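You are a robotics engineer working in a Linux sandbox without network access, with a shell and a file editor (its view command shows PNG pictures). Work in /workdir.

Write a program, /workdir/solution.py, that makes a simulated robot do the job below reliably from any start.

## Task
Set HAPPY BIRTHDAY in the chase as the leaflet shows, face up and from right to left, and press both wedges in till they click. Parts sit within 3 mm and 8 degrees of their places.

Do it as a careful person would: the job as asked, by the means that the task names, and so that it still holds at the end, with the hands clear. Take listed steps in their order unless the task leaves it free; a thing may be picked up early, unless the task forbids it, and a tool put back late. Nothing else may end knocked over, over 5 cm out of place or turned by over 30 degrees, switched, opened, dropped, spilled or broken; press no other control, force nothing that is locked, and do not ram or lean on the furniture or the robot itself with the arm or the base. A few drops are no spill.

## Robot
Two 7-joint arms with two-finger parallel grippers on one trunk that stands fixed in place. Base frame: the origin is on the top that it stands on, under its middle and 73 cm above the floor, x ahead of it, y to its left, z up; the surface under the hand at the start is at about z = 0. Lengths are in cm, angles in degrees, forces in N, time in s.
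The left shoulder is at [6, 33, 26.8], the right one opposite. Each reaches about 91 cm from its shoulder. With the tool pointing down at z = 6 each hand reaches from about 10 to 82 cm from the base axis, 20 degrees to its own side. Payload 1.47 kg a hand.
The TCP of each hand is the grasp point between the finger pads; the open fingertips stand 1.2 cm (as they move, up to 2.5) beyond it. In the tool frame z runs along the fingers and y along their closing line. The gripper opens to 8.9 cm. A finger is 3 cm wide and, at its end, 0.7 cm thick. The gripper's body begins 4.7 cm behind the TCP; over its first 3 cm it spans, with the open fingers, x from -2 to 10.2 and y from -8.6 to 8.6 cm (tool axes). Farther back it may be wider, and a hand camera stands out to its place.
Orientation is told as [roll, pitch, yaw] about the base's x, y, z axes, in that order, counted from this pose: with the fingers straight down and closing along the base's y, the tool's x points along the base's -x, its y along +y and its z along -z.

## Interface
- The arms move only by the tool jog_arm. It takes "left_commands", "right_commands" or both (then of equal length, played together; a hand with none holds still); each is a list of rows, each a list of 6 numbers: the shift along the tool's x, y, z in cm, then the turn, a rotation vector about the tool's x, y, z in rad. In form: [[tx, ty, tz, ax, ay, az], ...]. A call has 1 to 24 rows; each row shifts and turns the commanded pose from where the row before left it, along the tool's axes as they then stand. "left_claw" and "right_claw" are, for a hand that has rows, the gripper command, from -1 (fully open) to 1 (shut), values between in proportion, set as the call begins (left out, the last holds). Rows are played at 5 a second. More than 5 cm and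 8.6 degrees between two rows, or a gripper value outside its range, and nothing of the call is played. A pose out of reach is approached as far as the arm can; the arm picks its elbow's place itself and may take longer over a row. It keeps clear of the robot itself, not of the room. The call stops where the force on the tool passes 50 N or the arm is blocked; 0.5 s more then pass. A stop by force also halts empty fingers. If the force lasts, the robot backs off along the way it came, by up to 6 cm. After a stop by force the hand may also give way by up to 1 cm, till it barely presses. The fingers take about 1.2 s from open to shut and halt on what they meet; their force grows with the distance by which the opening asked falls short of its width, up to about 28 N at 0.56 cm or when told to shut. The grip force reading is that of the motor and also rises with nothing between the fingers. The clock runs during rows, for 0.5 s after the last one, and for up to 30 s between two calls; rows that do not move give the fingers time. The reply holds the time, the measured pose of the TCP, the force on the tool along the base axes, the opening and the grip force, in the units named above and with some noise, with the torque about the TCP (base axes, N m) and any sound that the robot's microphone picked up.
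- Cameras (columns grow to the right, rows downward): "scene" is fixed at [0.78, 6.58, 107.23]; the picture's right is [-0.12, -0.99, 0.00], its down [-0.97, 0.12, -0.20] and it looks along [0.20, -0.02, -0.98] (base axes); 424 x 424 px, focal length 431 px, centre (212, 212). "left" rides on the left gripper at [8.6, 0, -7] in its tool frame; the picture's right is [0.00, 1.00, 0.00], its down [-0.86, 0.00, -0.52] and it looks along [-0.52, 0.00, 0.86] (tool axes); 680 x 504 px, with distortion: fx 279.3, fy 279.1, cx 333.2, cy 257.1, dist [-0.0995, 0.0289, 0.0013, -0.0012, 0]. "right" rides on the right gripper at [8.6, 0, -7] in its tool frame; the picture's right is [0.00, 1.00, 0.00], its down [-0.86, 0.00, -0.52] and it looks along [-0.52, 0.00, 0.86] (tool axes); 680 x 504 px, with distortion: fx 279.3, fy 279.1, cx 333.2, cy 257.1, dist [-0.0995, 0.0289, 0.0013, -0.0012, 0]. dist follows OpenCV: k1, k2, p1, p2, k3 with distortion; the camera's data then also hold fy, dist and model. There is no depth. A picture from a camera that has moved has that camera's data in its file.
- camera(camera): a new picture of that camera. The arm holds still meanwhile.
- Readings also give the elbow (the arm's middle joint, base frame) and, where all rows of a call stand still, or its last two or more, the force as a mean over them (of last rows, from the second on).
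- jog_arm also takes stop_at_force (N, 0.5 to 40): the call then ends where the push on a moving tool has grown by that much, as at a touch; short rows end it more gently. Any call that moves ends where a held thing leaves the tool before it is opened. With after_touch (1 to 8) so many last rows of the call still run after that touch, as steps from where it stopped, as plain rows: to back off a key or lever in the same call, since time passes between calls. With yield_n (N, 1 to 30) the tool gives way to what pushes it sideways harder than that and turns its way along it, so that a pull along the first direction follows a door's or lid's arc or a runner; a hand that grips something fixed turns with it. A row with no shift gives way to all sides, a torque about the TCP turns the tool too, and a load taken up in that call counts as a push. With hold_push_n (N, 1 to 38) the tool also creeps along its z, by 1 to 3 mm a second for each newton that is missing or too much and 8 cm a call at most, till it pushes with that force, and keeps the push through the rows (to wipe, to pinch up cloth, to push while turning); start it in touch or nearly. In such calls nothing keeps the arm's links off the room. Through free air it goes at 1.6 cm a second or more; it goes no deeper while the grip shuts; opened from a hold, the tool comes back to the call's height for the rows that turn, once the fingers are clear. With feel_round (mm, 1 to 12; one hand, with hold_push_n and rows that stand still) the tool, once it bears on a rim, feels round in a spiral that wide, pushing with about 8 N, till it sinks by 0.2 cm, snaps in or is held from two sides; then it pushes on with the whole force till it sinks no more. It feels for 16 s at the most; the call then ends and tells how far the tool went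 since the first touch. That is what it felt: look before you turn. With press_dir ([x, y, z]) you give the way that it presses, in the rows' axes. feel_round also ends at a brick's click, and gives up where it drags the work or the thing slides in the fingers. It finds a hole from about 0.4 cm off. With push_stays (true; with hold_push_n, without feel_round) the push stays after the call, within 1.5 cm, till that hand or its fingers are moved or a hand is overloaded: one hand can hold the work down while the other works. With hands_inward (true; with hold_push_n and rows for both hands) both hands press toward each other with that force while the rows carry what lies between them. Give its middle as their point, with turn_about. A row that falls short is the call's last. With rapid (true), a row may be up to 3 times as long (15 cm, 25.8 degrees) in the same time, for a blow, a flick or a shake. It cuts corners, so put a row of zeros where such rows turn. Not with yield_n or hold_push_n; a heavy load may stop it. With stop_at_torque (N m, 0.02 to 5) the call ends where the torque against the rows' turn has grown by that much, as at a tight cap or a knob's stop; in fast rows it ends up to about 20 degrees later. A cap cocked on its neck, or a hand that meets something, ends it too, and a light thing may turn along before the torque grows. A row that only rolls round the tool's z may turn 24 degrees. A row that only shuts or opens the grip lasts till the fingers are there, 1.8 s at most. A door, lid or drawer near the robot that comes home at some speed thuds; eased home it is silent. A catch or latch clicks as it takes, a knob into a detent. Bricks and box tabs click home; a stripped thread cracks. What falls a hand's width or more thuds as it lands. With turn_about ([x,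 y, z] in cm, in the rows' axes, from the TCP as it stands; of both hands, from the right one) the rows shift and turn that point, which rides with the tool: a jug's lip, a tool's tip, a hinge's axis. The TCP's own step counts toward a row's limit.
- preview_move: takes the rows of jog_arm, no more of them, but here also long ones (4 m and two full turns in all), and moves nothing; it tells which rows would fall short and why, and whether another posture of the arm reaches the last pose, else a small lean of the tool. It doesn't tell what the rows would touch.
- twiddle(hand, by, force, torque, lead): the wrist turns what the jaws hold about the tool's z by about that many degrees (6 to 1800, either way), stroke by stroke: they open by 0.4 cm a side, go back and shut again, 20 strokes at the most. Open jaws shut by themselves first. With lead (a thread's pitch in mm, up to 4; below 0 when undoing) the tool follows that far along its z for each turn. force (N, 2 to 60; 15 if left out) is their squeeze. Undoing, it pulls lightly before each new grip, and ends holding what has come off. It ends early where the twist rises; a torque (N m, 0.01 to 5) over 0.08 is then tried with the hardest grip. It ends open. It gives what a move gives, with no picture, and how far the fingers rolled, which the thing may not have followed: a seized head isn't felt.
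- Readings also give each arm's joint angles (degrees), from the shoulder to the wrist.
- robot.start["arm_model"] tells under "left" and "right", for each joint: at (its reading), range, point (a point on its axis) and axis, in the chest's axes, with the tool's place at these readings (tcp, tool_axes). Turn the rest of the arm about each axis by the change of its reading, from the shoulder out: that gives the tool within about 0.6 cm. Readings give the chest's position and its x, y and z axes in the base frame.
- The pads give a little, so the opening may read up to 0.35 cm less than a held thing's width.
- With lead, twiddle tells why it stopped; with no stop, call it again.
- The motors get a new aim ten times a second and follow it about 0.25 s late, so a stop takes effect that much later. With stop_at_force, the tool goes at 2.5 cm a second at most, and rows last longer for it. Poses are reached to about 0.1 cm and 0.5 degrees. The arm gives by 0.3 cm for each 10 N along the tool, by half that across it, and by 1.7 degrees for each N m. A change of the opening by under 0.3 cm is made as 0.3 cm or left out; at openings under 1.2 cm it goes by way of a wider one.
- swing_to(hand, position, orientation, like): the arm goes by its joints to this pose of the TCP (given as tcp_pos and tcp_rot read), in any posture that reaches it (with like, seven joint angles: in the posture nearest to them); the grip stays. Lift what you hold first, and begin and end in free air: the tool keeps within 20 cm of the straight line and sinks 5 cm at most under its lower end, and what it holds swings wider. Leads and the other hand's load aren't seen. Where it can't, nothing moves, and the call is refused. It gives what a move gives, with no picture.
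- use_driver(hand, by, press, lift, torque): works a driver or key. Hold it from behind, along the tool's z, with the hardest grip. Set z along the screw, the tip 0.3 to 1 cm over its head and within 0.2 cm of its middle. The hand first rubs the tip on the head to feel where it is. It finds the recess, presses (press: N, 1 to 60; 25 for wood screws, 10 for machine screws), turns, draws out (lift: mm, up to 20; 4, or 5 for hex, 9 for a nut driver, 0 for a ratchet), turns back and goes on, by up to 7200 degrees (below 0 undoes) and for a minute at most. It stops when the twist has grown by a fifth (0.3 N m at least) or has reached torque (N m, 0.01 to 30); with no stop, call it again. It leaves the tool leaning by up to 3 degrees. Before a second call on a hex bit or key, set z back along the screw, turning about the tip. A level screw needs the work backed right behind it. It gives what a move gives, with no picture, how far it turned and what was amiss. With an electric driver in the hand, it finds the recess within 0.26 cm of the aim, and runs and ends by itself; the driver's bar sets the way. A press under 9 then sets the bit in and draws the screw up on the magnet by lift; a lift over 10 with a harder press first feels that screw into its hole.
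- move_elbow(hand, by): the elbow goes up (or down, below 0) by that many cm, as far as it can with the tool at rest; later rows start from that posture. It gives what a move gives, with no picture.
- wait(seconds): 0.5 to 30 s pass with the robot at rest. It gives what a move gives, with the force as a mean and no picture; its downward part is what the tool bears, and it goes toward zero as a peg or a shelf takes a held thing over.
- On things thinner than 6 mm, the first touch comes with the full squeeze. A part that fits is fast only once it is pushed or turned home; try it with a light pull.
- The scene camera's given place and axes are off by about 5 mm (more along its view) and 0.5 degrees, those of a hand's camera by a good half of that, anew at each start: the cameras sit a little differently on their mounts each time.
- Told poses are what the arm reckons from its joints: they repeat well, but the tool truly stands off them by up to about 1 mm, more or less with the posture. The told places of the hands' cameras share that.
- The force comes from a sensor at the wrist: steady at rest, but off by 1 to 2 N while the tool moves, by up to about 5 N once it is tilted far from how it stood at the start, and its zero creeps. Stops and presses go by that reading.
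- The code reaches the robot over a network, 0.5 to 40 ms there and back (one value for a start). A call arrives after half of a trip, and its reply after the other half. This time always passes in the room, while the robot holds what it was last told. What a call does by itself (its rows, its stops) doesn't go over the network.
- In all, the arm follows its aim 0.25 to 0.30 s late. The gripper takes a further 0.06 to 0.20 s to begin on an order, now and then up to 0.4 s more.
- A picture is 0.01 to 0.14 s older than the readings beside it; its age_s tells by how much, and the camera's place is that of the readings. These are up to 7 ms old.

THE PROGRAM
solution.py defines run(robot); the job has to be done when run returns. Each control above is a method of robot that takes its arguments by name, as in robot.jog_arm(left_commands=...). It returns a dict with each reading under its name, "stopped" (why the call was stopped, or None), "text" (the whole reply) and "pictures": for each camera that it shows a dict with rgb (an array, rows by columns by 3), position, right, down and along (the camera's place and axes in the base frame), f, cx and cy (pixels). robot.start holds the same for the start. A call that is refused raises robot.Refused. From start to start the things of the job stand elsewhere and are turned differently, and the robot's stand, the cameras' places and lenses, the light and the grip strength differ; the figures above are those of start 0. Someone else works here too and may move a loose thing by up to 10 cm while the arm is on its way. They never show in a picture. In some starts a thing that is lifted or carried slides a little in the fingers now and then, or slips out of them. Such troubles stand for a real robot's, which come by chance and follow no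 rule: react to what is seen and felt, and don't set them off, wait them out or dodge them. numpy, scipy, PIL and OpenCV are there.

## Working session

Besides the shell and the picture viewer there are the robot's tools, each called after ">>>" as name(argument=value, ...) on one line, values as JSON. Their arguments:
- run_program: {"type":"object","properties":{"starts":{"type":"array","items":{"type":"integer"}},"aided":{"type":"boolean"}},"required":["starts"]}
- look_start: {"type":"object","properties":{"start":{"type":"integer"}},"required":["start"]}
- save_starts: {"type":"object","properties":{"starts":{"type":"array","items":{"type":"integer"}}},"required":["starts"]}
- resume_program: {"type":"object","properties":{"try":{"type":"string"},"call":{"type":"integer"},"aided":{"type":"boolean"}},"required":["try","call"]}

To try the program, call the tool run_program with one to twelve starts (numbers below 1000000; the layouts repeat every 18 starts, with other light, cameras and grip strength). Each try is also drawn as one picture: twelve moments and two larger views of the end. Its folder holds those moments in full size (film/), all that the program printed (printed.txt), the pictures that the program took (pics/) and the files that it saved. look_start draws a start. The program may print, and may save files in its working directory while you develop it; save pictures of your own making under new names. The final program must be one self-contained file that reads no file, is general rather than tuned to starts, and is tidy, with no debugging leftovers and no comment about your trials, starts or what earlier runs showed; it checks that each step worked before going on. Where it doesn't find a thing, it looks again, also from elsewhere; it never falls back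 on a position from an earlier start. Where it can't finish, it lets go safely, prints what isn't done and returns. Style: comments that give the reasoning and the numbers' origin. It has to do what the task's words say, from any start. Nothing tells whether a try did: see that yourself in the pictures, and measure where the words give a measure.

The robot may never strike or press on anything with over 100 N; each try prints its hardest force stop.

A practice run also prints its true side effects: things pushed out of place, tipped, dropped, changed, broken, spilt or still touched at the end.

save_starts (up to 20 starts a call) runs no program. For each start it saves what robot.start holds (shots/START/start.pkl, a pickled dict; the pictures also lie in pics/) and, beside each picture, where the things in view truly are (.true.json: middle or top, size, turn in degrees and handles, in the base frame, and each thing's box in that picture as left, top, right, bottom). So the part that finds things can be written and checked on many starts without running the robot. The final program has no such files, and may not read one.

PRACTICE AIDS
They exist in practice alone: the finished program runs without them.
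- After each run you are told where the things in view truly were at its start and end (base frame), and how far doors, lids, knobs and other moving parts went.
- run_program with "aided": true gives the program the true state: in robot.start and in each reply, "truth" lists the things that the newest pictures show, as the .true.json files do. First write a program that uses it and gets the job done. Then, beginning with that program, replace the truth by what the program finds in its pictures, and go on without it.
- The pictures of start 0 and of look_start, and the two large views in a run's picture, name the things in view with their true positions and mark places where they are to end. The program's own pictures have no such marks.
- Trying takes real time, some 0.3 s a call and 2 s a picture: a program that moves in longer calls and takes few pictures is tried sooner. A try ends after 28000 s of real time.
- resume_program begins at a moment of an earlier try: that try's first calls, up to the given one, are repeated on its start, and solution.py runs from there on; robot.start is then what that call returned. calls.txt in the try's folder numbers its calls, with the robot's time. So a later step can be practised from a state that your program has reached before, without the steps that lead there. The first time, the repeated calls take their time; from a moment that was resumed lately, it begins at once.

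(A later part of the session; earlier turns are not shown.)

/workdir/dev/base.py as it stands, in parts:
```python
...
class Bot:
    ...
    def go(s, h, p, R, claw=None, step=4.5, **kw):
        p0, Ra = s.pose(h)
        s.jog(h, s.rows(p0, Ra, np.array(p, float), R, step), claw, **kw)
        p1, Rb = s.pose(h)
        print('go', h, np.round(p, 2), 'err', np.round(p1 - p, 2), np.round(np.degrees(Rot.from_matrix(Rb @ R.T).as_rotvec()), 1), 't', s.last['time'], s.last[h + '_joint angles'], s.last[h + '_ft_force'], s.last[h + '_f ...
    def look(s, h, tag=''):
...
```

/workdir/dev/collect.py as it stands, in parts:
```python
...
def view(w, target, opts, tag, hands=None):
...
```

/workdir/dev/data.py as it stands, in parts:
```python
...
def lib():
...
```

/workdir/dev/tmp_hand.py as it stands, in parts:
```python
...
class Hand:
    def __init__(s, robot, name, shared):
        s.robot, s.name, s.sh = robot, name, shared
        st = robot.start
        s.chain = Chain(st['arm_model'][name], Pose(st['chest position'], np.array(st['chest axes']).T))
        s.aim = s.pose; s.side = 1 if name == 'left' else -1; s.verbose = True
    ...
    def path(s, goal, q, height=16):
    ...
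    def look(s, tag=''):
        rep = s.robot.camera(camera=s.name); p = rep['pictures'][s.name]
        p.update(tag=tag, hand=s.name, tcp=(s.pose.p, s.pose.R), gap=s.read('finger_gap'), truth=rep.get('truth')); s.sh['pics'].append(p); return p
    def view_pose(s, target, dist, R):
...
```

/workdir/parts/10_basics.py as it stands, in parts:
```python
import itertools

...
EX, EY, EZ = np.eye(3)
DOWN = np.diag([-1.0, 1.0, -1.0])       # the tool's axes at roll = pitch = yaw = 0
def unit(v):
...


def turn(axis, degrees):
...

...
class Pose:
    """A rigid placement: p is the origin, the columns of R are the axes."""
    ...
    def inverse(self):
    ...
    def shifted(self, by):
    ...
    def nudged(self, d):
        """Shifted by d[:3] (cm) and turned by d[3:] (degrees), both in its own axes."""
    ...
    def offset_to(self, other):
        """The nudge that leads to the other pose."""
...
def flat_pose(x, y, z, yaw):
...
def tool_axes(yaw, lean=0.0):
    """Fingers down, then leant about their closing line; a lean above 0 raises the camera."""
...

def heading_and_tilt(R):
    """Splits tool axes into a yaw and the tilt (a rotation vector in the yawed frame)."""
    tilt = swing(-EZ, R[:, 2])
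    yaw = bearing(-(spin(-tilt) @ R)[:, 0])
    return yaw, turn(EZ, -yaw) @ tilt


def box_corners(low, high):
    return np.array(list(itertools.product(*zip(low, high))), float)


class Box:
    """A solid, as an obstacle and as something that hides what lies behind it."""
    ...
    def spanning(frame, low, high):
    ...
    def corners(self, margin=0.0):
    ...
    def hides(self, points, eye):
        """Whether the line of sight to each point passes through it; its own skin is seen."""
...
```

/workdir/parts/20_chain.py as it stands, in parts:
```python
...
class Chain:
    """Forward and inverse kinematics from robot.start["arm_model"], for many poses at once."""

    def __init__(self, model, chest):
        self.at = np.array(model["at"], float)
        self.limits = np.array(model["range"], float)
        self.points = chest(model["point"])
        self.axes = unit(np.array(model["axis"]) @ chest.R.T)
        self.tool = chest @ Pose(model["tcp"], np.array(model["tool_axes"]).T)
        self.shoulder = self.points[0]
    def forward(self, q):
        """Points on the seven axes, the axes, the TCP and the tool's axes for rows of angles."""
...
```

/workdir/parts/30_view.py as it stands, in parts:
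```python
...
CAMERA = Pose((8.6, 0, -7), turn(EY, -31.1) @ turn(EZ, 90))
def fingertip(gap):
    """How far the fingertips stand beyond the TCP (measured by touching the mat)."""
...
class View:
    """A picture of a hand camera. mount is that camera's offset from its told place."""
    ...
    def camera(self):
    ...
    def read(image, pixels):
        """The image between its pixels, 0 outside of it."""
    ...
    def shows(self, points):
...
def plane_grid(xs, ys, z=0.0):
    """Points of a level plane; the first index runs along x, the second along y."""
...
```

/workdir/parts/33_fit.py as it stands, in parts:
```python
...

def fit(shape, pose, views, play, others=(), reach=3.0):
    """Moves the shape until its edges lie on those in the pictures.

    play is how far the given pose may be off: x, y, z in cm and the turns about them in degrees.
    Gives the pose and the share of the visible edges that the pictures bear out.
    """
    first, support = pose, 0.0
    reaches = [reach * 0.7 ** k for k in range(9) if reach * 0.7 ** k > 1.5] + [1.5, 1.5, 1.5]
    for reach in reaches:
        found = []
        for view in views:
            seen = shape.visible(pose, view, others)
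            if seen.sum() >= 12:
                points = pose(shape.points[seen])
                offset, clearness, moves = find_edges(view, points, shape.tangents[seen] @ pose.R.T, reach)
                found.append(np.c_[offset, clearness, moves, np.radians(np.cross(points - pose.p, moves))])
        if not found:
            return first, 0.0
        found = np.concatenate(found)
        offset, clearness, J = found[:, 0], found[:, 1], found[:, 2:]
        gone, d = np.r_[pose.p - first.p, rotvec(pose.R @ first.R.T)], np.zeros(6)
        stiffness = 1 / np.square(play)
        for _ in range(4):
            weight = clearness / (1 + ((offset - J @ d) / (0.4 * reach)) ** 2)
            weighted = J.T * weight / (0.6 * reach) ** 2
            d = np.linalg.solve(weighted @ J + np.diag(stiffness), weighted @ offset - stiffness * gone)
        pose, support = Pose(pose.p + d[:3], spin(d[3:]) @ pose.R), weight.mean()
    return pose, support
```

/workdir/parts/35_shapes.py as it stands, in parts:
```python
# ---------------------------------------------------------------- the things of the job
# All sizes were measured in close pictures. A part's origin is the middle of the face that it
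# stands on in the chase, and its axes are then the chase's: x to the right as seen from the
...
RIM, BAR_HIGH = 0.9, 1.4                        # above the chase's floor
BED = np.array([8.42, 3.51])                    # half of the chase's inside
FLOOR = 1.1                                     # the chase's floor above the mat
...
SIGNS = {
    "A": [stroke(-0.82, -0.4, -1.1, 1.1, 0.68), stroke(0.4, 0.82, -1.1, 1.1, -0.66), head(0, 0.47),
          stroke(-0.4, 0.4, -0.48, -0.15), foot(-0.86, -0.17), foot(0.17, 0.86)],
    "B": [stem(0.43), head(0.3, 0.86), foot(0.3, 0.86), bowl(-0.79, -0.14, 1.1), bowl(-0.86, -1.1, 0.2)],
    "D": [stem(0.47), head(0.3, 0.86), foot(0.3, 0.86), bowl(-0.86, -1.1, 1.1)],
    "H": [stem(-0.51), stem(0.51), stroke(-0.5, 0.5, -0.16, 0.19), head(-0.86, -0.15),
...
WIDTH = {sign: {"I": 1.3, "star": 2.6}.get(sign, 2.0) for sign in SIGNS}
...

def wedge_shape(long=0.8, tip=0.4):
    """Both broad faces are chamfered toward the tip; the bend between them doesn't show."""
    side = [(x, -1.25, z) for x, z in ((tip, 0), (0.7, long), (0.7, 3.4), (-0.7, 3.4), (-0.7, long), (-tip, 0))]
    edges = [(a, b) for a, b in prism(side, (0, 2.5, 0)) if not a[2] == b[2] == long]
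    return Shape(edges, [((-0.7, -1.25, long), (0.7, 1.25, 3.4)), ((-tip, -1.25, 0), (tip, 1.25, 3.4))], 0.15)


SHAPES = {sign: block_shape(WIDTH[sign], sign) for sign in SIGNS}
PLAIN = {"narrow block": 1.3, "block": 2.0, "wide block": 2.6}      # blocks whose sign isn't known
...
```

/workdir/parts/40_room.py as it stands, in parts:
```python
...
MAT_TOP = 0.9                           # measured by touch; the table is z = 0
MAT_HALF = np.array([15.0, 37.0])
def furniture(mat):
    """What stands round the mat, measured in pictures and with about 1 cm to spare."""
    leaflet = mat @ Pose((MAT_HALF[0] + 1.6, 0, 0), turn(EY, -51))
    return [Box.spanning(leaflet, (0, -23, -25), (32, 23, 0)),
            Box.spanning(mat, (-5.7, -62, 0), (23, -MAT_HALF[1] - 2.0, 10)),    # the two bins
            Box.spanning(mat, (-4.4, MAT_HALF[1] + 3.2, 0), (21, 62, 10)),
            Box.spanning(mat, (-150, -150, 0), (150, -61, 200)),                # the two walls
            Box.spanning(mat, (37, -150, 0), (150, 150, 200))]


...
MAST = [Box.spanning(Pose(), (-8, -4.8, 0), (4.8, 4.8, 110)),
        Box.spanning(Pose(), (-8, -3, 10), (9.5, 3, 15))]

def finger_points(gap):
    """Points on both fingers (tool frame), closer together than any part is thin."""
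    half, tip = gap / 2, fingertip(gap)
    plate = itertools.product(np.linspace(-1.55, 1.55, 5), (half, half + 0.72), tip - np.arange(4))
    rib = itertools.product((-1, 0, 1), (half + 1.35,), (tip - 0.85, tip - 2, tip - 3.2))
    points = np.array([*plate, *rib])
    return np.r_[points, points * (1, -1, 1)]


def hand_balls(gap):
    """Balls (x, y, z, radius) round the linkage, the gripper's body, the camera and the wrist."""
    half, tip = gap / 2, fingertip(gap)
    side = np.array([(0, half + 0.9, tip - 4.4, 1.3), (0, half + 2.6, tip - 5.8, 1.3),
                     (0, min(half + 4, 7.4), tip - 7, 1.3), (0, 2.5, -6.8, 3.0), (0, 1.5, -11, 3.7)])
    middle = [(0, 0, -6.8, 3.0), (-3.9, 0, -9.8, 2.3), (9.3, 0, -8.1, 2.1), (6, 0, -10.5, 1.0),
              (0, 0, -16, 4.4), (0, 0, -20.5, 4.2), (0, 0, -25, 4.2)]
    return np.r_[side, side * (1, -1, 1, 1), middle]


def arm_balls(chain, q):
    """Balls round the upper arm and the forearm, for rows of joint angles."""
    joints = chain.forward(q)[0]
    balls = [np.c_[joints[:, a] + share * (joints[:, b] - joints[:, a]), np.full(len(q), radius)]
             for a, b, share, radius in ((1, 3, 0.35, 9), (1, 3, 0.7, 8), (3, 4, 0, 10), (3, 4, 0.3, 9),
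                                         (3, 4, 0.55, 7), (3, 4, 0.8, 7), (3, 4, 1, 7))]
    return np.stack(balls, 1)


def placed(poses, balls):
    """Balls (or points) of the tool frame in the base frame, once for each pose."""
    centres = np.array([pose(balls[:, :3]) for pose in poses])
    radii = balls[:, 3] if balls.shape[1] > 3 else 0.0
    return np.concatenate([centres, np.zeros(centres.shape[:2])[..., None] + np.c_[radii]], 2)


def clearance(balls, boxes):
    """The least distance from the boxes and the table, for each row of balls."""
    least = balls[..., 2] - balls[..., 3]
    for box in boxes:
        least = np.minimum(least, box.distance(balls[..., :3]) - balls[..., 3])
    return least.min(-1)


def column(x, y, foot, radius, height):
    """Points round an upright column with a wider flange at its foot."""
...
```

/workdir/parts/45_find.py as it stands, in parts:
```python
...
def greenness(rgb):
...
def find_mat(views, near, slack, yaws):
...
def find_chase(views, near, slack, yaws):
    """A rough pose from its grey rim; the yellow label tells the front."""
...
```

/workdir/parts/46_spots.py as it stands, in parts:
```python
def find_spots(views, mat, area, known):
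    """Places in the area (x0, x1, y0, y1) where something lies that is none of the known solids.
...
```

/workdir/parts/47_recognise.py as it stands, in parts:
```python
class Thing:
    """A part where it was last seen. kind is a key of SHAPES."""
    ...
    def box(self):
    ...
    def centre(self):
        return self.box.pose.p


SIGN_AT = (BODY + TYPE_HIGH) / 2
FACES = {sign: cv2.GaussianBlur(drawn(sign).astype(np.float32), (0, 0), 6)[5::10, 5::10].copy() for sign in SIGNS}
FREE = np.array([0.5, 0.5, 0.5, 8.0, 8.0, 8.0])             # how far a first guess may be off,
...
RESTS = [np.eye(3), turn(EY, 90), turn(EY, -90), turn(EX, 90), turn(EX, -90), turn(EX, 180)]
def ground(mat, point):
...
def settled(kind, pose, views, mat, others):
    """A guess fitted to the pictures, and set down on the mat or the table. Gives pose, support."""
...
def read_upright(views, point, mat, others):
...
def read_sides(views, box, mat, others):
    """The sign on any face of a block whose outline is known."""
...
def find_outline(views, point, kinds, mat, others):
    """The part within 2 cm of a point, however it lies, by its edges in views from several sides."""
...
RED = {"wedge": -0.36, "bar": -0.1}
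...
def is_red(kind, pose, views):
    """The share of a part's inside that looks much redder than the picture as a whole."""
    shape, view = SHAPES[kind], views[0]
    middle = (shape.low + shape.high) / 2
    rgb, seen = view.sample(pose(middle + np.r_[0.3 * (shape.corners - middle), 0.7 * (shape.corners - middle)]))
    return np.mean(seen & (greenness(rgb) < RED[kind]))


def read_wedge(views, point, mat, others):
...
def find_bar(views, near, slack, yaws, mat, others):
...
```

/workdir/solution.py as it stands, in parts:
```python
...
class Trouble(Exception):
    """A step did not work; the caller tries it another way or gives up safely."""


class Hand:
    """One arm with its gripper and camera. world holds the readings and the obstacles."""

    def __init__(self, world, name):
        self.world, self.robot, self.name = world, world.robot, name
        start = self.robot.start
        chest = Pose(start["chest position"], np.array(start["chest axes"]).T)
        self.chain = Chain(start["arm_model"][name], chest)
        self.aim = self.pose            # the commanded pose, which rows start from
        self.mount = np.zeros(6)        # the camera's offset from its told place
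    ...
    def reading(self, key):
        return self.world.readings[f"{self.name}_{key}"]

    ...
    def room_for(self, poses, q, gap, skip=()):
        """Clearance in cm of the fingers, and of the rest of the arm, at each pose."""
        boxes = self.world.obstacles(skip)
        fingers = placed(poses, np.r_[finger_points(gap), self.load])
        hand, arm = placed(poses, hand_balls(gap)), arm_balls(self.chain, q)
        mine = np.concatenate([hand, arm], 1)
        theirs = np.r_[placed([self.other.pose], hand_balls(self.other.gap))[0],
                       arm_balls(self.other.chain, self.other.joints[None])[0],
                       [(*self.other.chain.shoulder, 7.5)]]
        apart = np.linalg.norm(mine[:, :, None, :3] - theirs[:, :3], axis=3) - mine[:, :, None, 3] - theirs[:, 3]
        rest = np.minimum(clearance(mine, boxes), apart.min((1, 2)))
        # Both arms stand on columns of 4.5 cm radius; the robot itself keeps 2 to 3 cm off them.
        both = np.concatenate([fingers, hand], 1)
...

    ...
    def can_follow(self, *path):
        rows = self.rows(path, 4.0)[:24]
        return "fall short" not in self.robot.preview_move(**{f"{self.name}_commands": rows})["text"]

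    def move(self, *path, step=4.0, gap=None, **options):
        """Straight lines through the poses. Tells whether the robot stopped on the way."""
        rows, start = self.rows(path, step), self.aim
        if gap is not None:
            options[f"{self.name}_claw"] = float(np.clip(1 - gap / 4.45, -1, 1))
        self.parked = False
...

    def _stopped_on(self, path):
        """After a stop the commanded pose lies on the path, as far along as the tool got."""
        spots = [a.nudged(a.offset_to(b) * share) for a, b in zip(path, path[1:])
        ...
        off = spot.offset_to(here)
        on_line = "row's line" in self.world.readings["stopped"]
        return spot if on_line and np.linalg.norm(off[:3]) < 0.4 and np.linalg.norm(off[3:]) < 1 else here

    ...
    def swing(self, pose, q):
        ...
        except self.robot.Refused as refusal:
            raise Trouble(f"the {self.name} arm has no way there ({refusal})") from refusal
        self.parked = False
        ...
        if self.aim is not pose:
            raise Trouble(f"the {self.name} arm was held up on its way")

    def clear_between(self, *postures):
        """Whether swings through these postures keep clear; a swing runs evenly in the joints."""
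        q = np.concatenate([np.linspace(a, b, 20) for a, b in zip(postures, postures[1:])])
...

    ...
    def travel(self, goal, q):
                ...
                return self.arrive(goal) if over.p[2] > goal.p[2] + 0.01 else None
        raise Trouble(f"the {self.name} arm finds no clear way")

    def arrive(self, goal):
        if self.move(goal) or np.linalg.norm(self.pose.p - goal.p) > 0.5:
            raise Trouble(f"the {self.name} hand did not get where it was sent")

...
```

View /workdir/tmp/a.png

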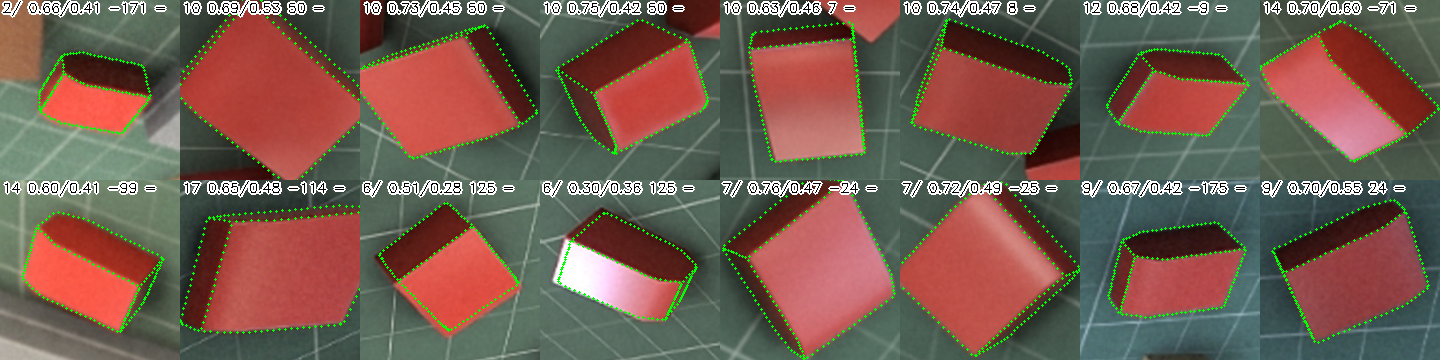

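```bash
cd /workdir; sed -i 's/def wedge_shape(long=0.8, tip=0.4):/def wedge_shape(long=0.65, tip=0.41):/' parts/35_shapes.py
python3 - <<'E'
s=open('/workdir/parts/33_fit.py').read()
s=s.replace("def fit(shape, pose, views, play, others=(), reach=3.0):","def fit(shape, pose, views, play, others=(), reach=3.0, axes=np.eye(3)):")
s=s.replace("play is how far the given pose may be off: x, y, z in cm and the turns about them in degrees.","play is how far the given pose may be off: along the axes in cm, and about them in degrees.")
s=s.replace("    first, support = pose, 0.0\n","    first, support, both = pose, 0.0, np.kron(np.eye(2), axes)\n    stiffness = both / np.square(play) @ both.T\n")
s=s.replace("        stiffness = 1 / np.square(play)\n","").replace("np.diag(stiffness), weighted @ offset - stiffness * gone","stiffness, weighted @ offset - stiffness @ gone")
open('/workdir/parts/33_fit.py','w').write(s)
s=open('/workdir/parts/40_room.py').read()
s=s.replace("def finger_points","@functools.cache\ndef finger_points").replace("def hand_balls","@functools.cache\ndef hand_balls")
i=s.index('def placed'); j=s.index('def clearance')
s=s[:i]+s[j:]
s=s.replace('''    """Points on both fingers (tool frame), closer together than any part is thin."""''','''    """Points on both fingers (tool frame, as balls of no size), closer together than any part is thin."""''')
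s=s.replace("    points = np.array([*plate, *rib])\n    return np.r_[points, points * (1, -1, 1)]","    points = np.pad([*plate, *rib], ((0, 0), (0, 1)))\n    return np.r_[points, points * (1, -1, 1, 1)]")
s=s.replace('def clearance','''def placed(pose, balls):
    return np.c_[pose(balls[:, :3]), balls[:, 3]]


def clearance''')
s=s.replace('''    return [Box.spanning(leaflet,''','''    return [Box.spanning(mat, (*-MAT_HALF, -5), (*MAT_HALF, MAT_TOP)),
            Box.spanning(leaflet,''').replace('"""What stands round the mat, measured','"""The mat and what stands round it, measured')
open('/workdir/parts/40_room.py','w').write(s)
s=open('/workdir/parts/10_basics.py').read()
s=s.replace("import itertools","import functools\nimport itertools")
i=s.index('\n\ndef heading_and_tilt'); j=s.index('\n\ndef box_corners')
s=s[:i]+s[j:]
open('/workdir/parts/10_basics.py','w').write(s)
s=open('/workdir/parts/47_recognise.py').read()
s=s.replace("    return np.mean(seen & (greenness(rgb) < RED[kind]))","    return min(1.0, 2 * np.mean(seen & (greenness(rgb) < RED[kind])))")
s=s.replace('''"""The share of a part's inside that looks much redder than the picture as a whole."""''','''"""From 0 to 1: whether a part has its colour. Half of it may be white with gloss."""''')
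open('/workdir/parts/47_recognise.py','w').write(s)
E
cat > parts/50_hand.py <<'E'


# ---------------------------------------------------------------- moving one hand

class Trouble(Exception):
    """A step did not work; the caller tries it another way or gives up safely."""


class Hand:
    """One arm with its gripper and camera. world holds the readings and the obstacles."""

    def __init__(self, world, name):
        self.world, self.robot, self.name = world, world.robot, name
        start = self.robot.start
        chest = Pose(start["chest position"], np.array(start["chest axes"]).T)
        self.chain = Chain(start["arm_model"][name], chest)
        self.aim = self.pose            # the commanded pose, which rows start from
        self.mount = np.zeros(6)        # the camera's offset from its told place
        self.held = None                # the Thing in its fingers, posed in the tool frame
        self.other = None
        # It waits high over its own side, from where its camera sees the whole table.
        waiting = Pose(self.chain.shoulder * (1, 0.9, 0) + (22, 0, 48), tool_axes(180, 20))
        self.waiting = self.postures([waiting])[0][0]

    def reading(self, key):
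        return self.world.readings[f"{self.name}_{key}"]

    @property
    def pose(self):
        angles = Rotation.from_euler("xyz", self.reading("tcp_rot"), degrees=True)
        return Pose(self.reading("tcp_pos"), angles.as_matrix() @ DOWN)

    @property
    def joints(self):
        return np.array(self.reading("joint angles"), float)

    @property
    def gap(self):
        return round(float(self.reading("finger_gap")), 2)

    @property
    def force(self):
        return np.array(self.reading("ft_force"), float)

    @property
    def parked(self):
        return abs(self.joints - self.waiting).max() < 10

    def look(self):
        picture = self.robot.camera(camera=self.name)["pictures"][self.name]
        # The pads give, so on a held part they stand wider than the opening reads.
        return View(picture, self.gap + 0.25 * bool(self.held), self.mount)

    def poses_at(self, q):
        return [Pose(p, R) for p, R in zip(*self.chain.forward(np.atleast_2d(q))[2:])]

    # ---- planning

    def room_for(self, poses, q, gaps, boxes, other_at=None):
        """Clearance in cm of the fingers, and of the rest of the arm, at each pose."""
        other_at = self.other.waiting if other_at is None else other_at
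        fingers, hand = (np.array([placed(pose, balls(gap)) for pose, gap in zip(poses, gaps)])
                         for balls in (finger_points, hand_balls))
        mine = np.concatenate([hand, arm_balls(self.chain, q)], 1)
        theirs = np.r_[placed(self.other.poses_at(other_at)[0], hand_balls(self.other.gap)),
                       arm_balls(self.other.chain, other_at[None])[0], [(*self.other.chain.shoulder, 7.5)]]
        apart = np.linalg.norm(mine[:, :, None, :3] - theirs[:, :3], axis=3) - mine[:, :, None, 3] - theirs[:, 3]
        rest = np.minimum(clearance(mine, boxes), apart.min((1, 2)))
        # Both arms stand on columns of 4.5 cm radius; the robot itself keeps 2 to 3 cm off them.
        both = np.concatenate([fingers, hand], 1)
        for shoulder in (self.chain.shoulder, self.other.chain.shoulder):
            off = both[..., :3] - shoulder
            off[..., 2] = np.maximum(off[..., 2], 0)
            rest = np.minimum(rest, (np.linalg.norm(off, axis=2) - both[..., 3]).min(1) - 7.0)
        return clearance(fingers, boxes), rest

    def postures(self, poses, swivels=(0, 25, -25, 50, -50), judge=None):
        """Joint angles for each pose, with the elbow as upright as may be, and a cost: 0 for an
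        easy posture, infinite where there is none. judge(indices, angles) adds to the cost."""
        best, cost = np.zeros((len(poses), 7)), np.full(len(poses), np.inf)
        for swivel in swivels:
            todo = np.flatnonzero(cost > 0.5 + abs(swivel) / 50)
            if not len(todo):
                break
            q, margin = self.chain.inverse([poses[i] for i in todo], swivel)
            price = abs(swivel) / 50 + np.maximum(0, 14 - margin) / 8
            # An almost straight elbow can't follow small corrections.
            able = (margin > 4) & (q[:, 3] > 28)
            price[~able] = np.inf
            if judge and able.any():
                price[able] += judge(todo[able], q[able])
            better = price < cost[todo]
            best[todo[better]], cost[todo[better]] = q[better], price[better]
        return best, cost

    # ---- straight moves

    def rows(self, path, step):
        rows, at = [], self.aim
        for goal in path:
            d, start = at.offset_to(goal), at
            # Just under the limits of 5 cm and 8.6 degrees a row.
            n = int(max(1, np.ceil(np.linalg.norm(d[:3]) / step), np.ceil(np.linalg.norm(d[3:]) / 8.4)))
            for k in range(1, n + 1):
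                there = start.nudged(d * k / n)
                row = at.offset_to(there)
                rows.append([*row[:3].tolist(), *np.radians(row[3:]).tolist()])
                at = there
        return rows

    def can_follow(self, *path):
        rows = self.rows(path, 4.0)[:24]
        return "fall short" not in self.robot.preview_move(**{f"{self.name}_commands": rows})["text"]

    def move(self, *path, step=3.0, gap=None, **options):
        """Straight lines through the poses. Tells whether the robot stopped on the way."""
        rows, start = self.rows(path, step), self.aim
        if gap is not None:
            options[f"{self.name}_claw"] = float(np.clip(1 - gap / 4.45, -1, 1))
        for i in range(0, len(rows), 24):
            self.world.note(self.robot.jog_arm(**{f"{self.name}_commands": rows[i:i + 24]}, **options))
            if self.world.readings["stopped"]:
                self.aim = self._stopped_on([start, *path])
                return True
        self._arrived(path[-1])
        return False

    def _stopped_on(self, path):
        """After a stop the commanded pose lies on the path, as far along as the tool got."""
        spots = [a.nudged(a.offset_to(b) * share) for a, b in zip(path, path[1:])
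                 for share in np.linspace(0, 1, 200)]
        here = self.pose
        spot = min(spots, key=lambda spot: np.linalg.norm(spot.p - here.p))
        off = spot.offset_to(here)
        on_line = "row's line" in self.world.readings["stopped"]
        return spot if on_line and np.linalg.norm(off[:3]) < 0.4 and np.linalg.norm(off[3:]) < 1 else here

    def _arrived(self, goal):
        off = goal.offset_to(self.pose)
        # Poses are met to 0.1 cm and 0.5 degrees; far more than that, and the arm fell short.
        self.aim = goal if np.linalg.norm(off[:3]) < 1.5 and np.linalg.norm(off[3:]) < 3 else self.pose

    def arrive(self, *path, **options):
        if self.move(*path, **options) or np.linalg.norm(self.pose.p - path[-1].p) > 0.5:
            raise Trouble(f"the {self.name} hand did not get where it was sent")

    def grip(self, gap):
        self.move(self.aim, gap=gap)

    # ---- long moves

    def swing(self, q, pose=None):
        pose = pose or self.poses_at(q)[0]
        angles = Rotation.from_matrix(pose.R @ DOWN).as_euler("xyz", degrees=True)
        try:
            self.world.note(self.robot.swing_to(hand=self.name, position=pose.p.tolist(),
                                                orientation=angles.tolist(), like=q.tolist()))
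        except self.robot.Refused as refusal:
            if abs(q - self.joints).max() < 30:
                raise Trouble(f"the {self.name} arm has no way there ({refusal})") from refusal
            # A swing may stray only so far from the straight line; two halves stray less.
            self.swing((q + self.joints) / 2)
            return self.swing(q, pose)
        self._arrived(pose)
        if self.aim is not pose:
            raise Trouble(f"the {self.name} arm was held up on its way")

    def clear_way(self, way, boxes):
        """Whether swings through these postures keep clear; a swing runs evenly in the joints."""
        q = np.concatenate([np.linspace(a, b, 4 + int(abs(b - a)[:6].max() / 3 + abs(b - a)[6] / 15))
                            for a, b in zip(way, way[1:])])
        if (q < self.chain.limits[:, 0]).any() or (q > self.chain.limits[:, 1]).any():
            return False
        poses = self.poses_at(q)
        fingers, rest = self.room_for(poses, q, [self.gap] * len(q), boxes, self.other.joints)
        if self.held:
            load = np.pad(self.held.box.corners(), ((0, 0), (0, 1)))
            fingers = np.minimum(fingers, clearance(np.array([placed(pose, load) for pose in poses]), boxes))
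        # The ends were checked by whoever chose them; the way between needs more room.
        return (fingers.min() > min(2.0, fingers[0] - 0.3, fingers[-1] - 0.3)
                and rest.min() > min(1.5, rest[0] - 0.3, rest[-1] - 0.3))

    def ways_to(self, q):
        """Postures to pass on the way, the plainest ways first."""
        here, up = self.joints, -np.eye(7)[1]           # the shoulder's second joint lifts the arm
        yield []
        for lift in (5, 10, 18):
            yield [(here + q) / 2 + lift * up]
        for first, last in sorted(itertools.product((5, 12, 25), repeat=2), key=sum):
            yield [here + first * up, q + last * up]
        chance = np.random.default_rng(0)
        for spread in np.linspace(5, 45, 150):
            via = (here + q + self.waiting) / 3 + spread * chance.normal(size=7)
            yield [here + chance.uniform(0, 15) * up, via, q + chance.uniform(0, 15) * up]

    def travel(self, q, pose=None):
        """Through free air to the posture q; the other arm gets out of the way first."""
        if pose is not None and not self.other.parked:
            self.other.park()
        # Anything may have been moved unseen, so it keeps over the height of all that lies about.
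        boxes = self.world.obstacles() + [Box.spanning(Pose(), (-20, -99, 0), (99, 99, MAT_TOP + 2.6))]
        for way in self.ways_to(q):
            if self.clear_way([self.joints, *way, q], boxes):
                for via in way:
                    self.swing(via)
                return self.swing(q, pose)
        raise Trouble(f"the {self.name} arm finds no clear way")

    def park(self):
        if not self.parked:
            self.travel(self.waiting)
E
cat > parts/60_world.py <<'E'


# ---------------------------------------------------------------- what is known of the table

SURE = 0.62         # signs that are read rightly score 0.65 to 0.9, chance fits up to 0.6
OUTLINED = 0.36     # likewise for shapes that have only their outline to go by


def directions(azimuths, tilts):
    return [turn(EZ, azimuth) @ turn(EY, tilt) @ EZ for azimuth in azimuths for tilt in tilts]


class World:
    def __init__(self, robot):
        self.robot, self.readings = robot, robot.start
        self.hands = [Hand(self, "left"), Hand(self, "right")]
        self.hands[0].other, self.hands[1].other = self.hands[::-1]
        self.mat = self.chase = None
        self.loose = []         # Things that lie about
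        self.set = []           # Things in the chase, posed in its frame
        self.doubts = []        # points where something lies that wasn't made out

    def note(self, reply):
        self.readings = reply

    def chase_boxes(self):
        if self.chase is None:
            return []
        return SHAPES["chase"].boxes(self.chase) + [part.moved(self.chase).box for part in self.set]

    def obstacles(self, but=None):
        loose = [thing.box for thing in self.loose if thing is not but]
        doubts = [Box(Pose(point), (1.4, 1.4, 1.4)) for point in self.doubts]
        return MAST + furniture(self.mat) + self.chase_boxes() + loose + doubts

    def screens(self, but=None):
        """What can hide a loose part from the cameras."""
        return furniture(self.mat)[1:] + MAST + self.chase_boxes() + [t.box for t in self.loose if t is not but]

    # ---- looking

    def look_at(self, target, ways, distances, hands=None, size=2.5):
        """A picture of the target from one of the directions and distances, the first ones preferred."""
        wishes = [(target + distance * way, i / len(ways) + j / 2)
                  for i, way in enumerate(ways) for j, distance in enumerate(distances)]
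        wishes = [wish for wish in wishes
                  if not any(box.hides(target, wish[0]) for box in furniture(self.mat) + MAST)]
        poses, costs = [], []
        for yaw, lean in itertools.product(range(0, 360, 30), (-25, -10, 10, 30, 50)):
            R = tool_axes(yaw, lean)
            for eye, cost in wishes:
                x, y, z = (target - eye) @ R @ CAMERA.R
                # The picture spans 1.2 to each side and 0.9 up; from 0.1 down the fingers are in it.
                if abs(x) + size < 0.9 * z and -0.8 * z < y - size and y + size < 0.2 * z:
                    poses.append(Pose(eye - R @ CAMERA.p, R))
                    costs.append(cost + np.hypot(x, y) / z)
        order = np.argsort(costs)[:240]
        poses, costs, boxes = [poses[i] for i in order], np.array(costs)[order], self.obstacles()
        choices = []
        for hand in hands or self.hands:
            def judge(some, q):
                room = hand.room_for([poses[i] for i in some], q, [hand.gap] * len(q), boxes)
                return np.where(np.min(room, 0) > 1.5, 0, np.inf)
            q, cost = hand.postures(poses, (0, 35, -35), judge)
            cost += costs + abs(q - hand.joints).max(1) / 250 + 0.5 * (not hand.other.parked)
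            choices += [(cost[i], hand, q[i], poses[i]) for i in np.argsort(cost)[:2] if np.isfinite(cost[i])]
        for _, hand, q, pose in sorted(choices, key=lambda choice: choice[0]):
            try:
                hand.travel(q, pose)
                return hand.look()
            except Trouble as trouble:
                print(f"Looking from elsewhere: {trouble}")
        return None

    def overview(self):
        for hand in self.hands:
            hand.park()
        return [hand.look() for hand in self.hands]

    def get_bearings(self):
        """Finds the mat and the chase, calibrates both cameras on the chase, and lists the parts."""
        views = [View(self.robot.start["pictures"][hand.name], hand.gap, hand.mount) for hand in self.hands]
        anywhere = Pose((35, 0, 0)), 35, range(-30, 31, 2)          # all that the arms can reach
        self.mat = find_mat(views, *anywhere)
        views = self.overview()
        self.mat = find_mat(views, *anywhere)
        self.seek_chase(views)
        for hand in self.hands:
            hand.grip(0)                                            # shut fingers hide the least
            views += self.calibrate(hand)
        self.mat = find_mat(views, self.mat, 2, np.arange(-2, 2.1, 0.4))
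        self.survey(views)

    def seek_chase(self, views):
        pose, score = find_chase(views, self.mat.shifted((MAT_TOP + FLOOR) * EZ), 45, range(0, 360, 5))
        if score < 0.45:
            raise Trouble("the chase is nowhere to be seen")
        self.chase = find_chase(views, pose, 1, np.arange(-4, 4.1))[0]

    def calibrate(self, hand):
        views = []
        for first in (0, 45):
            for azimuth in range(first, 360, 90):
                ways = directions([azimuth + by for by in (0, 20, -20)], (28, 15))
                views.append(self.look_at(self.chase.p, ways, (21, 26), [hand], size=7))
            views = [view for view in views if view]
            chase = calibrate(views, self.chase, hand.mount)
            if chase:
                self.chase = chase
                return views
            self.seek_chase(self.overview())
        raise Trouble(f"the {hand.name} camera could not be calibrated")

    def survey(self, views=(), shift=(0, 0)):
        """Pictures of the whole mat and of the table between it and the robot."""
        targets = [self.mat((5 + shift[0], y + shift[1], 0)) for y in (-27, 27)]
        targets += [np.array([14 + shift[0], y + shift[1], 0.0]) for y in (-42, -17, 17, 42)]
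        views = list(views)
        for target in sorted(targets, key=lambda target: target[1]):
            views.append(self.look_at(target, directions((0, 60, -60), (5, 20, 35)), (27, 33), size=8))
        views = [view for view in views if view]
        x, y = self.mat.p[:2]
        # Things are moved by 10 cm at most, so they stay about that near to the mat.
        self.update(views, (-3, x + MAT_HALF[0] + 3, y - MAT_HALF[1] - 16, y + MAT_HALF[1] + 16))

    def views_of(self, views, corners, but=None):
        """Those of the views that show these points freely, the sharpest first."""
        screens, middle = self.screens(but), corners.mean(0)
        views = [view for view in views if view.shows(corners).mean() > 0.7
                 and not any(box.hides(middle, view.camera.p) and box.distance(middle) > 0 for box in screens)]
        return sorted(views, key=lambda view: np.linalg.norm(view.camera.p - middle) ** 2 / view.camera.p[2])

    def update(self, views, area):
        """Takes what lies in an area (x0, x1, y0, y1) anew from the pictures."""
        def inside(point):
            return area[0] < point[0] < area[1] and area[2] < point[1] < area[3]

        points = []
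        for thing in list(self.loose):
            seeing = self.views_of(views, thing.box.corners(), thing)
            if seeing and inside(thing.centre) and not self.confirm(thing, seeing[:2]):
                self.loose.remove(thing)
                points.append(thing.centre)
        self.doubts = [point for point in self.doubts
                       if not (inside(point) and self.views_of(views, point + box_corners(-np.ones(3), np.ones(3))))]
        if not any(thing.kind == "bar" for thing in self.loose + self.set) and not any(h.held for h in self.hands):
            bar = find_bar(views, self.mat.shifted(MAT_TOP * EZ), 45, range(0, 180, 4), self.mat, self.screens())
            self.loose += [bar] * bool(bar.score > OUTLINED)
        for point in points:
            self.recognise(views, point)
        known = [box.corners(0.5) for box in furniture(self.mat)[1:] + MAST + self.chase_boxes()]
        known += [thing.box.corners(0.6) for thing in self.loose] + [column(0, 0, 7, 5, 9)]
        known += [column(*hand.chain.shoulder[:2], 7.3, 6, 27) for hand in self.hands]
        for strength, point in find_spots(views, self.mat, area, known):
            point = point + EZ * (ground(self.mat, point) + 1.1 - point[2])
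            if strength > 0.2 and all(thing.box.distance(point) > 0.8 for thing in self.loose):
                if not self.recognise(views, point) and strength > 0.28:
                    self.doubts.append(point)

    def confirm(self, thing, views):
        """Whether a thing is still there; its pose is then brought up to date."""
        screens = self.screens(thing)
        if thing.kind == "bar":
            again = find_bar(views, thing.pose, 1, range(-3, 4), self.mat, screens)
        elif thing.kind in SIGNS and thing.pose.R[2, 2] > 0.99:
            again = read_upright(views, thing.centre, self.mat, screens)
        else:
            again = Thing(thing.kind, *settled(thing.kind, thing.pose, views, self.mat, screens))
        if again.kind != thing.kind or np.linalg.norm(again.centre - thing.centre) > 1.2:
            return False
        if again.score < (SURE if thing.kind in SIGNS and thing.pose.R[2, 2] > 0.99 else OUTLINED):
            return False
        # A symmetric part keeps the way round that it was first given.
        thing.pose = max((again.pose @ same for same in symmetries(thing.kind)),
                         key=lambda pose: np.trace(pose.R.T @ thing.pose.R))
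        thing.score = again.score
        return True

    def recognise(self, views, point):
        """Adds the upright block or the wedge that lies about a point, if there is one."""
        views = self.views_of(views, point + box_corners((-1.5, -1.5, -1), (1.5, 1.5, 1)))[:2]
        if not views:
            return None
        block = read_upright(views, point, self.mat, self.screens())
        if block.score > SURE + 0.08 * (block.kind == "I") and block.pose.R[2, 2] > 0.99:
            return self.add(block)
        wedge = read_wedge(views, point, self.mat, self.screens())
        return self.add(wedge) if wedge.score > OUTLINED else None

    def add(self, thing):
        """Two things can't share a place; the better seen one is kept."""
        rivals = [other for other in self.loose if other.box.distance(thing.centre) < 0.4]
        if any(rival.score > thing.score for rival in rivals):
            return None
        self.loose = [other for other in self.loose if other not in rivals] + [thing]
        self.doubts = [point for point in self.doubts if thing.box.distance(point) > 1.2]
        return thing

    def examine(self, point, first=0.0):
        """Looks at a place from all sides, for a part that doesn't lie flat and face up."""
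        views = [self.look_at(point, directions([first + azimuth + by for by in (0, 20, -20)], (55, 42, 28)), (17, 22))
                 for azimuth in range(0, 360, 90)]
        views = [view for view in views if view]
        self.loose = [thing for thing in self.loose if np.linalg.norm((thing.centre - point)[:2]) > 1.2]
        self.doubts = [other for other in self.doubts if np.linalg.norm(other - point) > 1.2]
        if not views:
            return None
        screens = self.screens()
        wedge = read_wedge(views, point, self.mat, screens)
        plain = find_outline(views, point, list(PLAIN), self.mat, screens)
        block = read_sides(views, plain.box, self.mat, screens)
        for thing, needed in ((block, SURE + 0.08 * (block.kind == "I")), (wedge, OUTLINED), (plain, OUTLINED)):
            if thing.score > needed:
                return self.add(thing)
        return None
E
python3 - <<'E'
s=open('/workdir/parts/47_recognise.py').read()
s=s.replace('''        return self.box.pose.p
''','''        return self.box.pose.p

    def moved(self, frame):
        return Thing(self.kind, frame @ self.pose, self.score)
''')
open('/workdir/parts/47_recognise.py','w').write(s)
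s=open('/workdir/parts/35_shapes.py').read()
s+='''

def symmetries(kind):
    """The turns that leave a part as it was."""
    step = {"star": 90, "H": 180, "I": 180, "bar": 180, "wedge": 180}.get(kind, 360)
    return [flat_pose(0, 0, 0, yaw) for yaw in range(0, 360, step)]
'''
open('/workdir/parts/35_shapes.py','w').write(s)
E
cat > parts/70_plan.py <<'E'


# ---------------------------------------------------------------- choosing how to take a part

HOVER = 5.0         # the hand travels and looks this far above a grasp


class Grasp:
    """The tool's pose in a part's frame, from its closing line, its way in and its fingertips' middle."""

    def __init__(self, closing, approach, tip, width, cost=0.0, spare=1.3):
        self.tool = Pose(tip - approach * fingertip(width), np.c_[np.cross(closing, approach), closing, approach])
        self.width, self.opening, self.cost = width, round(width + spare, 2), cost


def lifted(pose, height):
    """Raised as steeply as the open fingers can slide along a part."""
    return pose.shifted(height * unit(EZ - pose.R[:, 1] * pose.R[2, 1]))


@functools.cache
def setting_grasps(kind):
    """Grasps that leave the fingers clear when the part stands in its place.

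    They close across the row, so the pads square the part to its channel, which is only
    0.1 cm wider than a block.
    """
    if kind == "bar":
        options = [(-EZ, (x, 0, 0.35), abs(x) / 3) for x in (0, 2.5, -2.5, 5, -5)]
    elif kind == "wedge":
        # It lies flat and has to stand, so the hand leans one way to take it and the other to
        # set it. One corner of the fingertips clears the mat by 0.2 cm, and their edge the bar's
        # end, 1.5 cm outside the wedge's middle.
        options = []
        for lean in (32, 40, 50):
            c, s = np.cos(np.radians(lean)), np.sin(np.radians(lean))
            corner = np.array([0.5, 0, BAR_HIGH + 0.1 + 2.0 * s / c])
            options.append((np.array([s, 0, -c]), corner - 1.5 * np.array([c, 0, s]), (lean - 32) / 10))
    else:
        # The fingertips end just above the bar. They are wider than a block, and must not
        # stand out on its right, where it goes against its neighbour.
        options = [(-EZ, (WIDTH[kind] / 2 - 1.6, 0, BAR_HIGH + 0.06), 0.0)]
    width = 2 * SHAPES[kind].high[1]
    return [Grasp(side * EY, approach, np.array(tip), width, cost + tight, spare)
            for approach, tip, cost in options for side in (1, -1) for spare, tight in ((1.3, 0), (0.6, 1.5))]


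@functools.cache
def shifting_grasps(kind):
    """Grasps for taking a part elsewhere or tipping it over: across any axis, from any way."""
    shape, grasps = SHAPES[kind], []
    middle, half = (shape.low + shape.high) / 2, (shape.high - shape.low) / 2
    for axis, angle in itertools.product(np.eye(3)[half < 3], (0, 20, 35, 45, 55, 70)):
        for quarter in range(0, 360, 90):
            approach = turn(axis, angle + quarter) @ np.roll(axis, 1)
            edge, below = np.cross(axis, approach), abs(approach) > 0.5
            # As deep as leaves the fingertips' corners 0.25 cm above any face that it may lie on.
            deepest = min(0.4, *((half - 0.25 - 1.55 * abs(edge))[below] / abs(approach[below])))
            for less, spare in ((0, 1.3), (0.5, 0.7)):
                if half @ abs(approach) + deepest - less > 0.65:
                    grasps += [Grasp(side * axis, approach, middle + (deepest - less) * approach,
                                     2 * half @ axis, 3 * less, spare) for side in (1, -1)]
    return grasps


def reach(hand, tools, grasps, boxes, snug=False):
    """Joint angles above each tool pose and the cost of working there, infinite where the hand
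    can't. With snug, the fingers' room has been seen to by the choice of grasp."""
    tilt = np.degrees(np.arccos([np.clip(-tool.R[2, 2], -1, 1) for tool in tools]))
    some = [i for i, tool in enumerate(tools) if tilt[i] < 62 and abs(tool.R[2, 1]) < 0.6]
    above, cost = np.zeros((len(tools), 7)), np.full(len(tools), np.inf)
    if not some:
        return above, cost

    def judge(chosen, q):
        poses, gaps = zip(*((tools[some[i]], grasps[some[i]].opening) for i in chosen))
        over = [lifted(pose, HOVER) for pose in poses]
        q_over, margin = hand.chain.inverse(over, seed=q)
        fingers, rest = np.minimum(hand.room_for(poses, q, gaps, boxes), hand.room_for(over, q_over, gaps, boxes))
        fingers = np.maximum(fingers, 1.0 if snug else -9)
        price = np.maximum(0, 1.5 - rest) + 2 * np.maximum(0, 0.5 - fingers)
        return np.where((margin > 2) & (fingers > 0.12) & (rest > 0), price, np.inf)

    q, cost[some] = hand.postures([tools[i] for i in some], judge=judge)
    above[some] = hand.chain.inverse([lifted(tools[i], HOVER) for i in some], seed=q)[0]
    return above, cost + tilt / 60


class Move:
    """One carry: the hand, its grasp, where the part goes, and the postures above both ends."""

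    def __init__(self, cost, hand, grasp, start, goal, end, final):
        self.cost, self.hand, self.grasp, self.goal, self.final = cost, hand, grasp, goal, final
        self.start, self.end = start, end


def tips_needed(kind, R):
    """How often a part that lies so must be tipped over before it can go into the chase."""
    if kind == "wedge":
        return int(abs(R[2, 0]) < 0.7)
    return 0 if R[2, 2] > 0.7 else 1 if R[2, 2] > -0.7 else 2


class Planner:
    """Finds the next carry of a part on its way to a goal, by way of free places on the mat."""

    def __init__(self, world, thing, goal, barred=()):
        self.world, self.thing, self.goal, self.barred = world, thing, goal, barred
        self.boxes, self.memory = world.obstacles(but=thing), {}

    def reach(self, hand, pose, grasps, snug=False):
        key = (hand, pose.p.tobytes(), pose.R.tobytes(), id(grasps))
        if key not in self.memory:
            tools = [pose @ grasp.tool for grasp in grasps]
            q, cost = reach(hand, tools, grasps, self.boxes, snug)
            for who, bad in self.barred:
                offs = np.array([bad.offset_to(tool) for tool in tools])
                cost[(who is hand) & (abs(offs[:, :3]).max(1) < 1) & (abs(offs[:, 3:]).max(1) < 7)] = np.inf
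            self.memory[key] = q, cost
        return self.memory[key]

    def carries(self, start, goal, grasps, final=False):
        for hand in self.world.hands:
            q0, first = self.reach(hand, start, grasps)
            if np.isfinite(first).any():
                q1, last = self.reach(hand, goal, grasps, final)
                cost = first + last + [grasp.cost for grasp in grasps] + 0.3 * (not hand.other.parked)
                i = cost.argmin()
                if np.isfinite(cost[i]):
                    yield Move(cost[i], hand, grasps[i], q0[i], goal, q1[i], final)

    def direct(self, start):
        """The best carry straight into the chase. Of a symmetric part, any way round will do."""
        moves = []
        for same in symmetries(self.thing.kind):
            for move in self.carries(start @ same, self.goal, setting_grasps(self.thing.kind), True):
                move.turned = same
                moves.append(move)
        return min(moves, key=lambda move: move.cost, default=None)

    def free_places(self):
        """Places on the mat well apart, roomy and near to where both arms work at ease."""
        mat = self.world.mat
        points = mat(plane_grid(np.arange(-12, 11, 1.5), np.arange(-33, 34, 1.5), MAT_TOP + 1)).reshape(-1, 3)
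        room = np.min([box.distance(points) for box in self.boxes[:2] + self.boxes[3:]], 0)
        needed = np.linalg.norm(self.thing.box.half[:2]) + 1.5
        merit = np.where(room > needed, np.minimum(room, needed + 4) - np.linalg.norm(points - (36, 0, 2), axis=1) / 6, -np.inf)
        for _ in range(4):
            if np.isfinite(merit.max()):
                point = points[merit.argmax()]
                merit[np.linalg.norm(points - point, axis=1) < 12] = -np.inf
                yield point

    def stops(self, point, most_tips):
        """Poses in which the part may be put down at a point."""
        shape = self.thing.shape
        for rest, yaw in itertools.product(RESTS, range(0, 360, 45)):
            R = turn(EZ, yaw) @ rest
            # A wedge on its tip or the bar on its end would topple.
            steady = self.thing.kind not in ("wedge", "bar") or abs(R[2, 0 if self.thing.kind == "wedge" else 2]) > 0.9
            if steady and tips_needed(self.thing.kind, R) <= most_tips:
                pose = Pose(point - R @ (shape.low + shape.high) / 2, R)
                yield pose.shifted(EZ * (MAT_TOP - pose(shape.corners)[:, 2].min()))

    def within(self, start, carries, places):
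        """The first of the best so many carries that lead from a pose to the goal."""
        if carries == 1:
            return self.direct(start)
        best = None
        for stop in (stop for point in places for stop in self.stops(point, carries - 2)):
            turned = np.degrees(np.arccos(np.clip(start.R[2] @ stop.R[2], -1, 1)))
            if turned < 115:
                move = min(self.carries(start, stop, shifting_grasps(self.thing.kind)), key=lambda m: m.cost, default=None)
                after = move and (best is None or move.cost < best.cost) and self.within(stop, carries - 1, places)
                if after and (best is None or move.cost + after.cost < best.cost):
                    move.cost += after.cost
                    best = move
        return best

    def next_move(self):
        pose = self.thing.pose
        # What leans is first set down flat, for the pads don't level it.
        if abs(pose.R[2]).max() > 0.99 and tips_needed(self.thing.kind, pose.R) == 0:
            move = self.direct(pose)
            if move:
                return move
        for carries in (2, 3, 4):
            for point in self.free_places():
                move = self.within(pose, carries, [point])
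                if move:
                    return move
        return None

    def aside(self, tipped=False):
        """A carry to a free place, where the part can be seen and taken from all sides."""
        pose = self.thing.pose
        for point in self.free_places():
            moves = [move for stop in self.stops(point, 2) if (abs(pose.R[2] @ stop.R[2]) < 0.7) == tipped
                     for move in self.carries(pose, stop, shifting_grasps(self.thing.kind))]
            if moves:
                return min(moves, key=lambda move: move.cost)
        return None


def places():
    """The parts in the leaflet's order, posed in the chase's frame."""
    parts, wedges = [Thing("bar", Pose())], []
    for side, signs in ((1, ("star", *"HAPPY", "star")), (-1, "BIRTHDAY")):
        right, y = BED[0], side * (BED[1] + 0.8) / 2            # midway between the bar and the rim
        for sign in signs:
            parts.append(Thing(sign, Pose((right - WIDTH[sign] / 2, y, 0))))
            right -= WIDTH[sign]
        wedges.append(Thing("wedge", Pose(((right - BED[0]) / 2, y, 0))))
    return parts + wedges
E
cat > dev/t_plan.py <<'E'
import sys,time,json; sys.path.insert(0,'/workdir/dev')
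from data import *
G=lib(); globals().update(G)
np.set_printoptions(precision=1,suppress=True,linewidth=200)
def sname(t): return t['name'].split()[1].upper() if 'letter' in t['name'] else {'spacing':'bar','locking':'wedge'}.get(t['name'].split()[0],t['name'].split()[0])
class Fake: pass
for n in map(int,sys.argv[1:]):
    r=Fake(); r.start=pickle.load(open(f'shots/{n}/start.pkl','rb')); w=World(r)
    views=[View(r.start['pictures'][h.name],h.gap,h.mount) for h in w.hands]; w.mat=find_mat(views,Pose((35,0,0)),35,[0])
    T={}
    for f in glob.glob(f'shots/{n}/pics/*.true.json'):
        d=json.load(open(f)); d=d if isinstance(d,list) else d.get('things',d)
        for t in d: T[(t['name'],tuple(t['centre']))]=t
    for t in T.values():
        k=sname(t); c=np.array(t['centre'])
        if k=='type': w.chase=flat_pose(c[0],c[1],2,t['yaw']); continue
        R=turn(EZ,t['yaw'])@(RESTS[1] if t['tilt']>60 else np.eye(3)); S=SHAPES[k]; p=Pose(c-R@(S.low+S.high)/2,R)
        p=p.shifted(EZ*(t['foot_top_z'][0]-p(S.corners)[:,2].min())); w.loose.append(Thing(k,p))
    r.start=dict(r.start)
    for h in w.hands: r.start[h.name+'_joint angles']=h.waiting
    w.readings=r.start
    out=[]; t00=time.time()
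    for slot in places():
        c=[t for t in w.loose if t.kind==slot.kind]
        if not c:
            if slot.kind!='wedge': w.set.append(slot); continue
            c=[Thing('wedge',Pose(w.mat((3,14,1.6)),RESTS[1]))]; w.loose+=c
        t=c[0]; s=slot.kind[0] if slot.kind!='bar' else 'bar'; at=t.centre
        for k in range(5):
            t0=time.time(); m=Planner(w,t,w.chase@slot.pose).next_move(); dt=time.time()-t0
            if not m: s+=' FAIL%s(%.0fs)'%(at[:2],dt); break
            s+=':%s%.1f'%(m.hand.name[0],m.cost)+('(%.0fs)'%dt if dt>2 else '')
            if m.final: break
            t.pose=m.goal
        out.append(s); w.loose.remove(t); w.set.append(slot)
    print(n,w.chase.p[:2],'%.0fs'%(time.time()-t00),' '.join(out),flush=True)
E
python3 dev/t_plan.py 0 6 13
```

```text
0 [30.4 -0.1] 3s bar:l0.3 s:l0.0 H:l0.0 A:r0.8 P:l0.0 P:r0.0 Y:r1.0 s:r0.5 B:r0.4 I:l0.0 R:l0.4 T:l0.5 H:r0.0 D:r0.2 A:r1.1 w:r3.9 w:r3.9
6 [ 24.5 -17. ] 40s bar:l0.3 s:l0.0 H:l0.0 A:l3.6(19s):l1.9(3s):l0.0 P:l3.3 P:r0.1 Y:l0.0 s:r1.7(4s):l0.0 B:l1.7(4s):l0.5 I:l0.5 T:l3.8(4s):l0.8 H:r1.0(3s):l0.4 D:r1.9 A:r0.4 Y:r1.3 w:l3.6 w:l3.6
13 [ 29.5 -22. ] 32s bar:l0.3 s:r0.4 H:l0.2 A:l4.4(19s):r1.9(3s):l0.0 P:l0.0(3s):l0.0 P:r0.0 Y:r0.5 s:r1.0 B:l0.5 I:r1.7 R:r4.7(2s):l0.3 T:r1.8 H:r0.9 D:r1.2:l0.0 A:r0.4 w:l3.6 w:l3.6
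```

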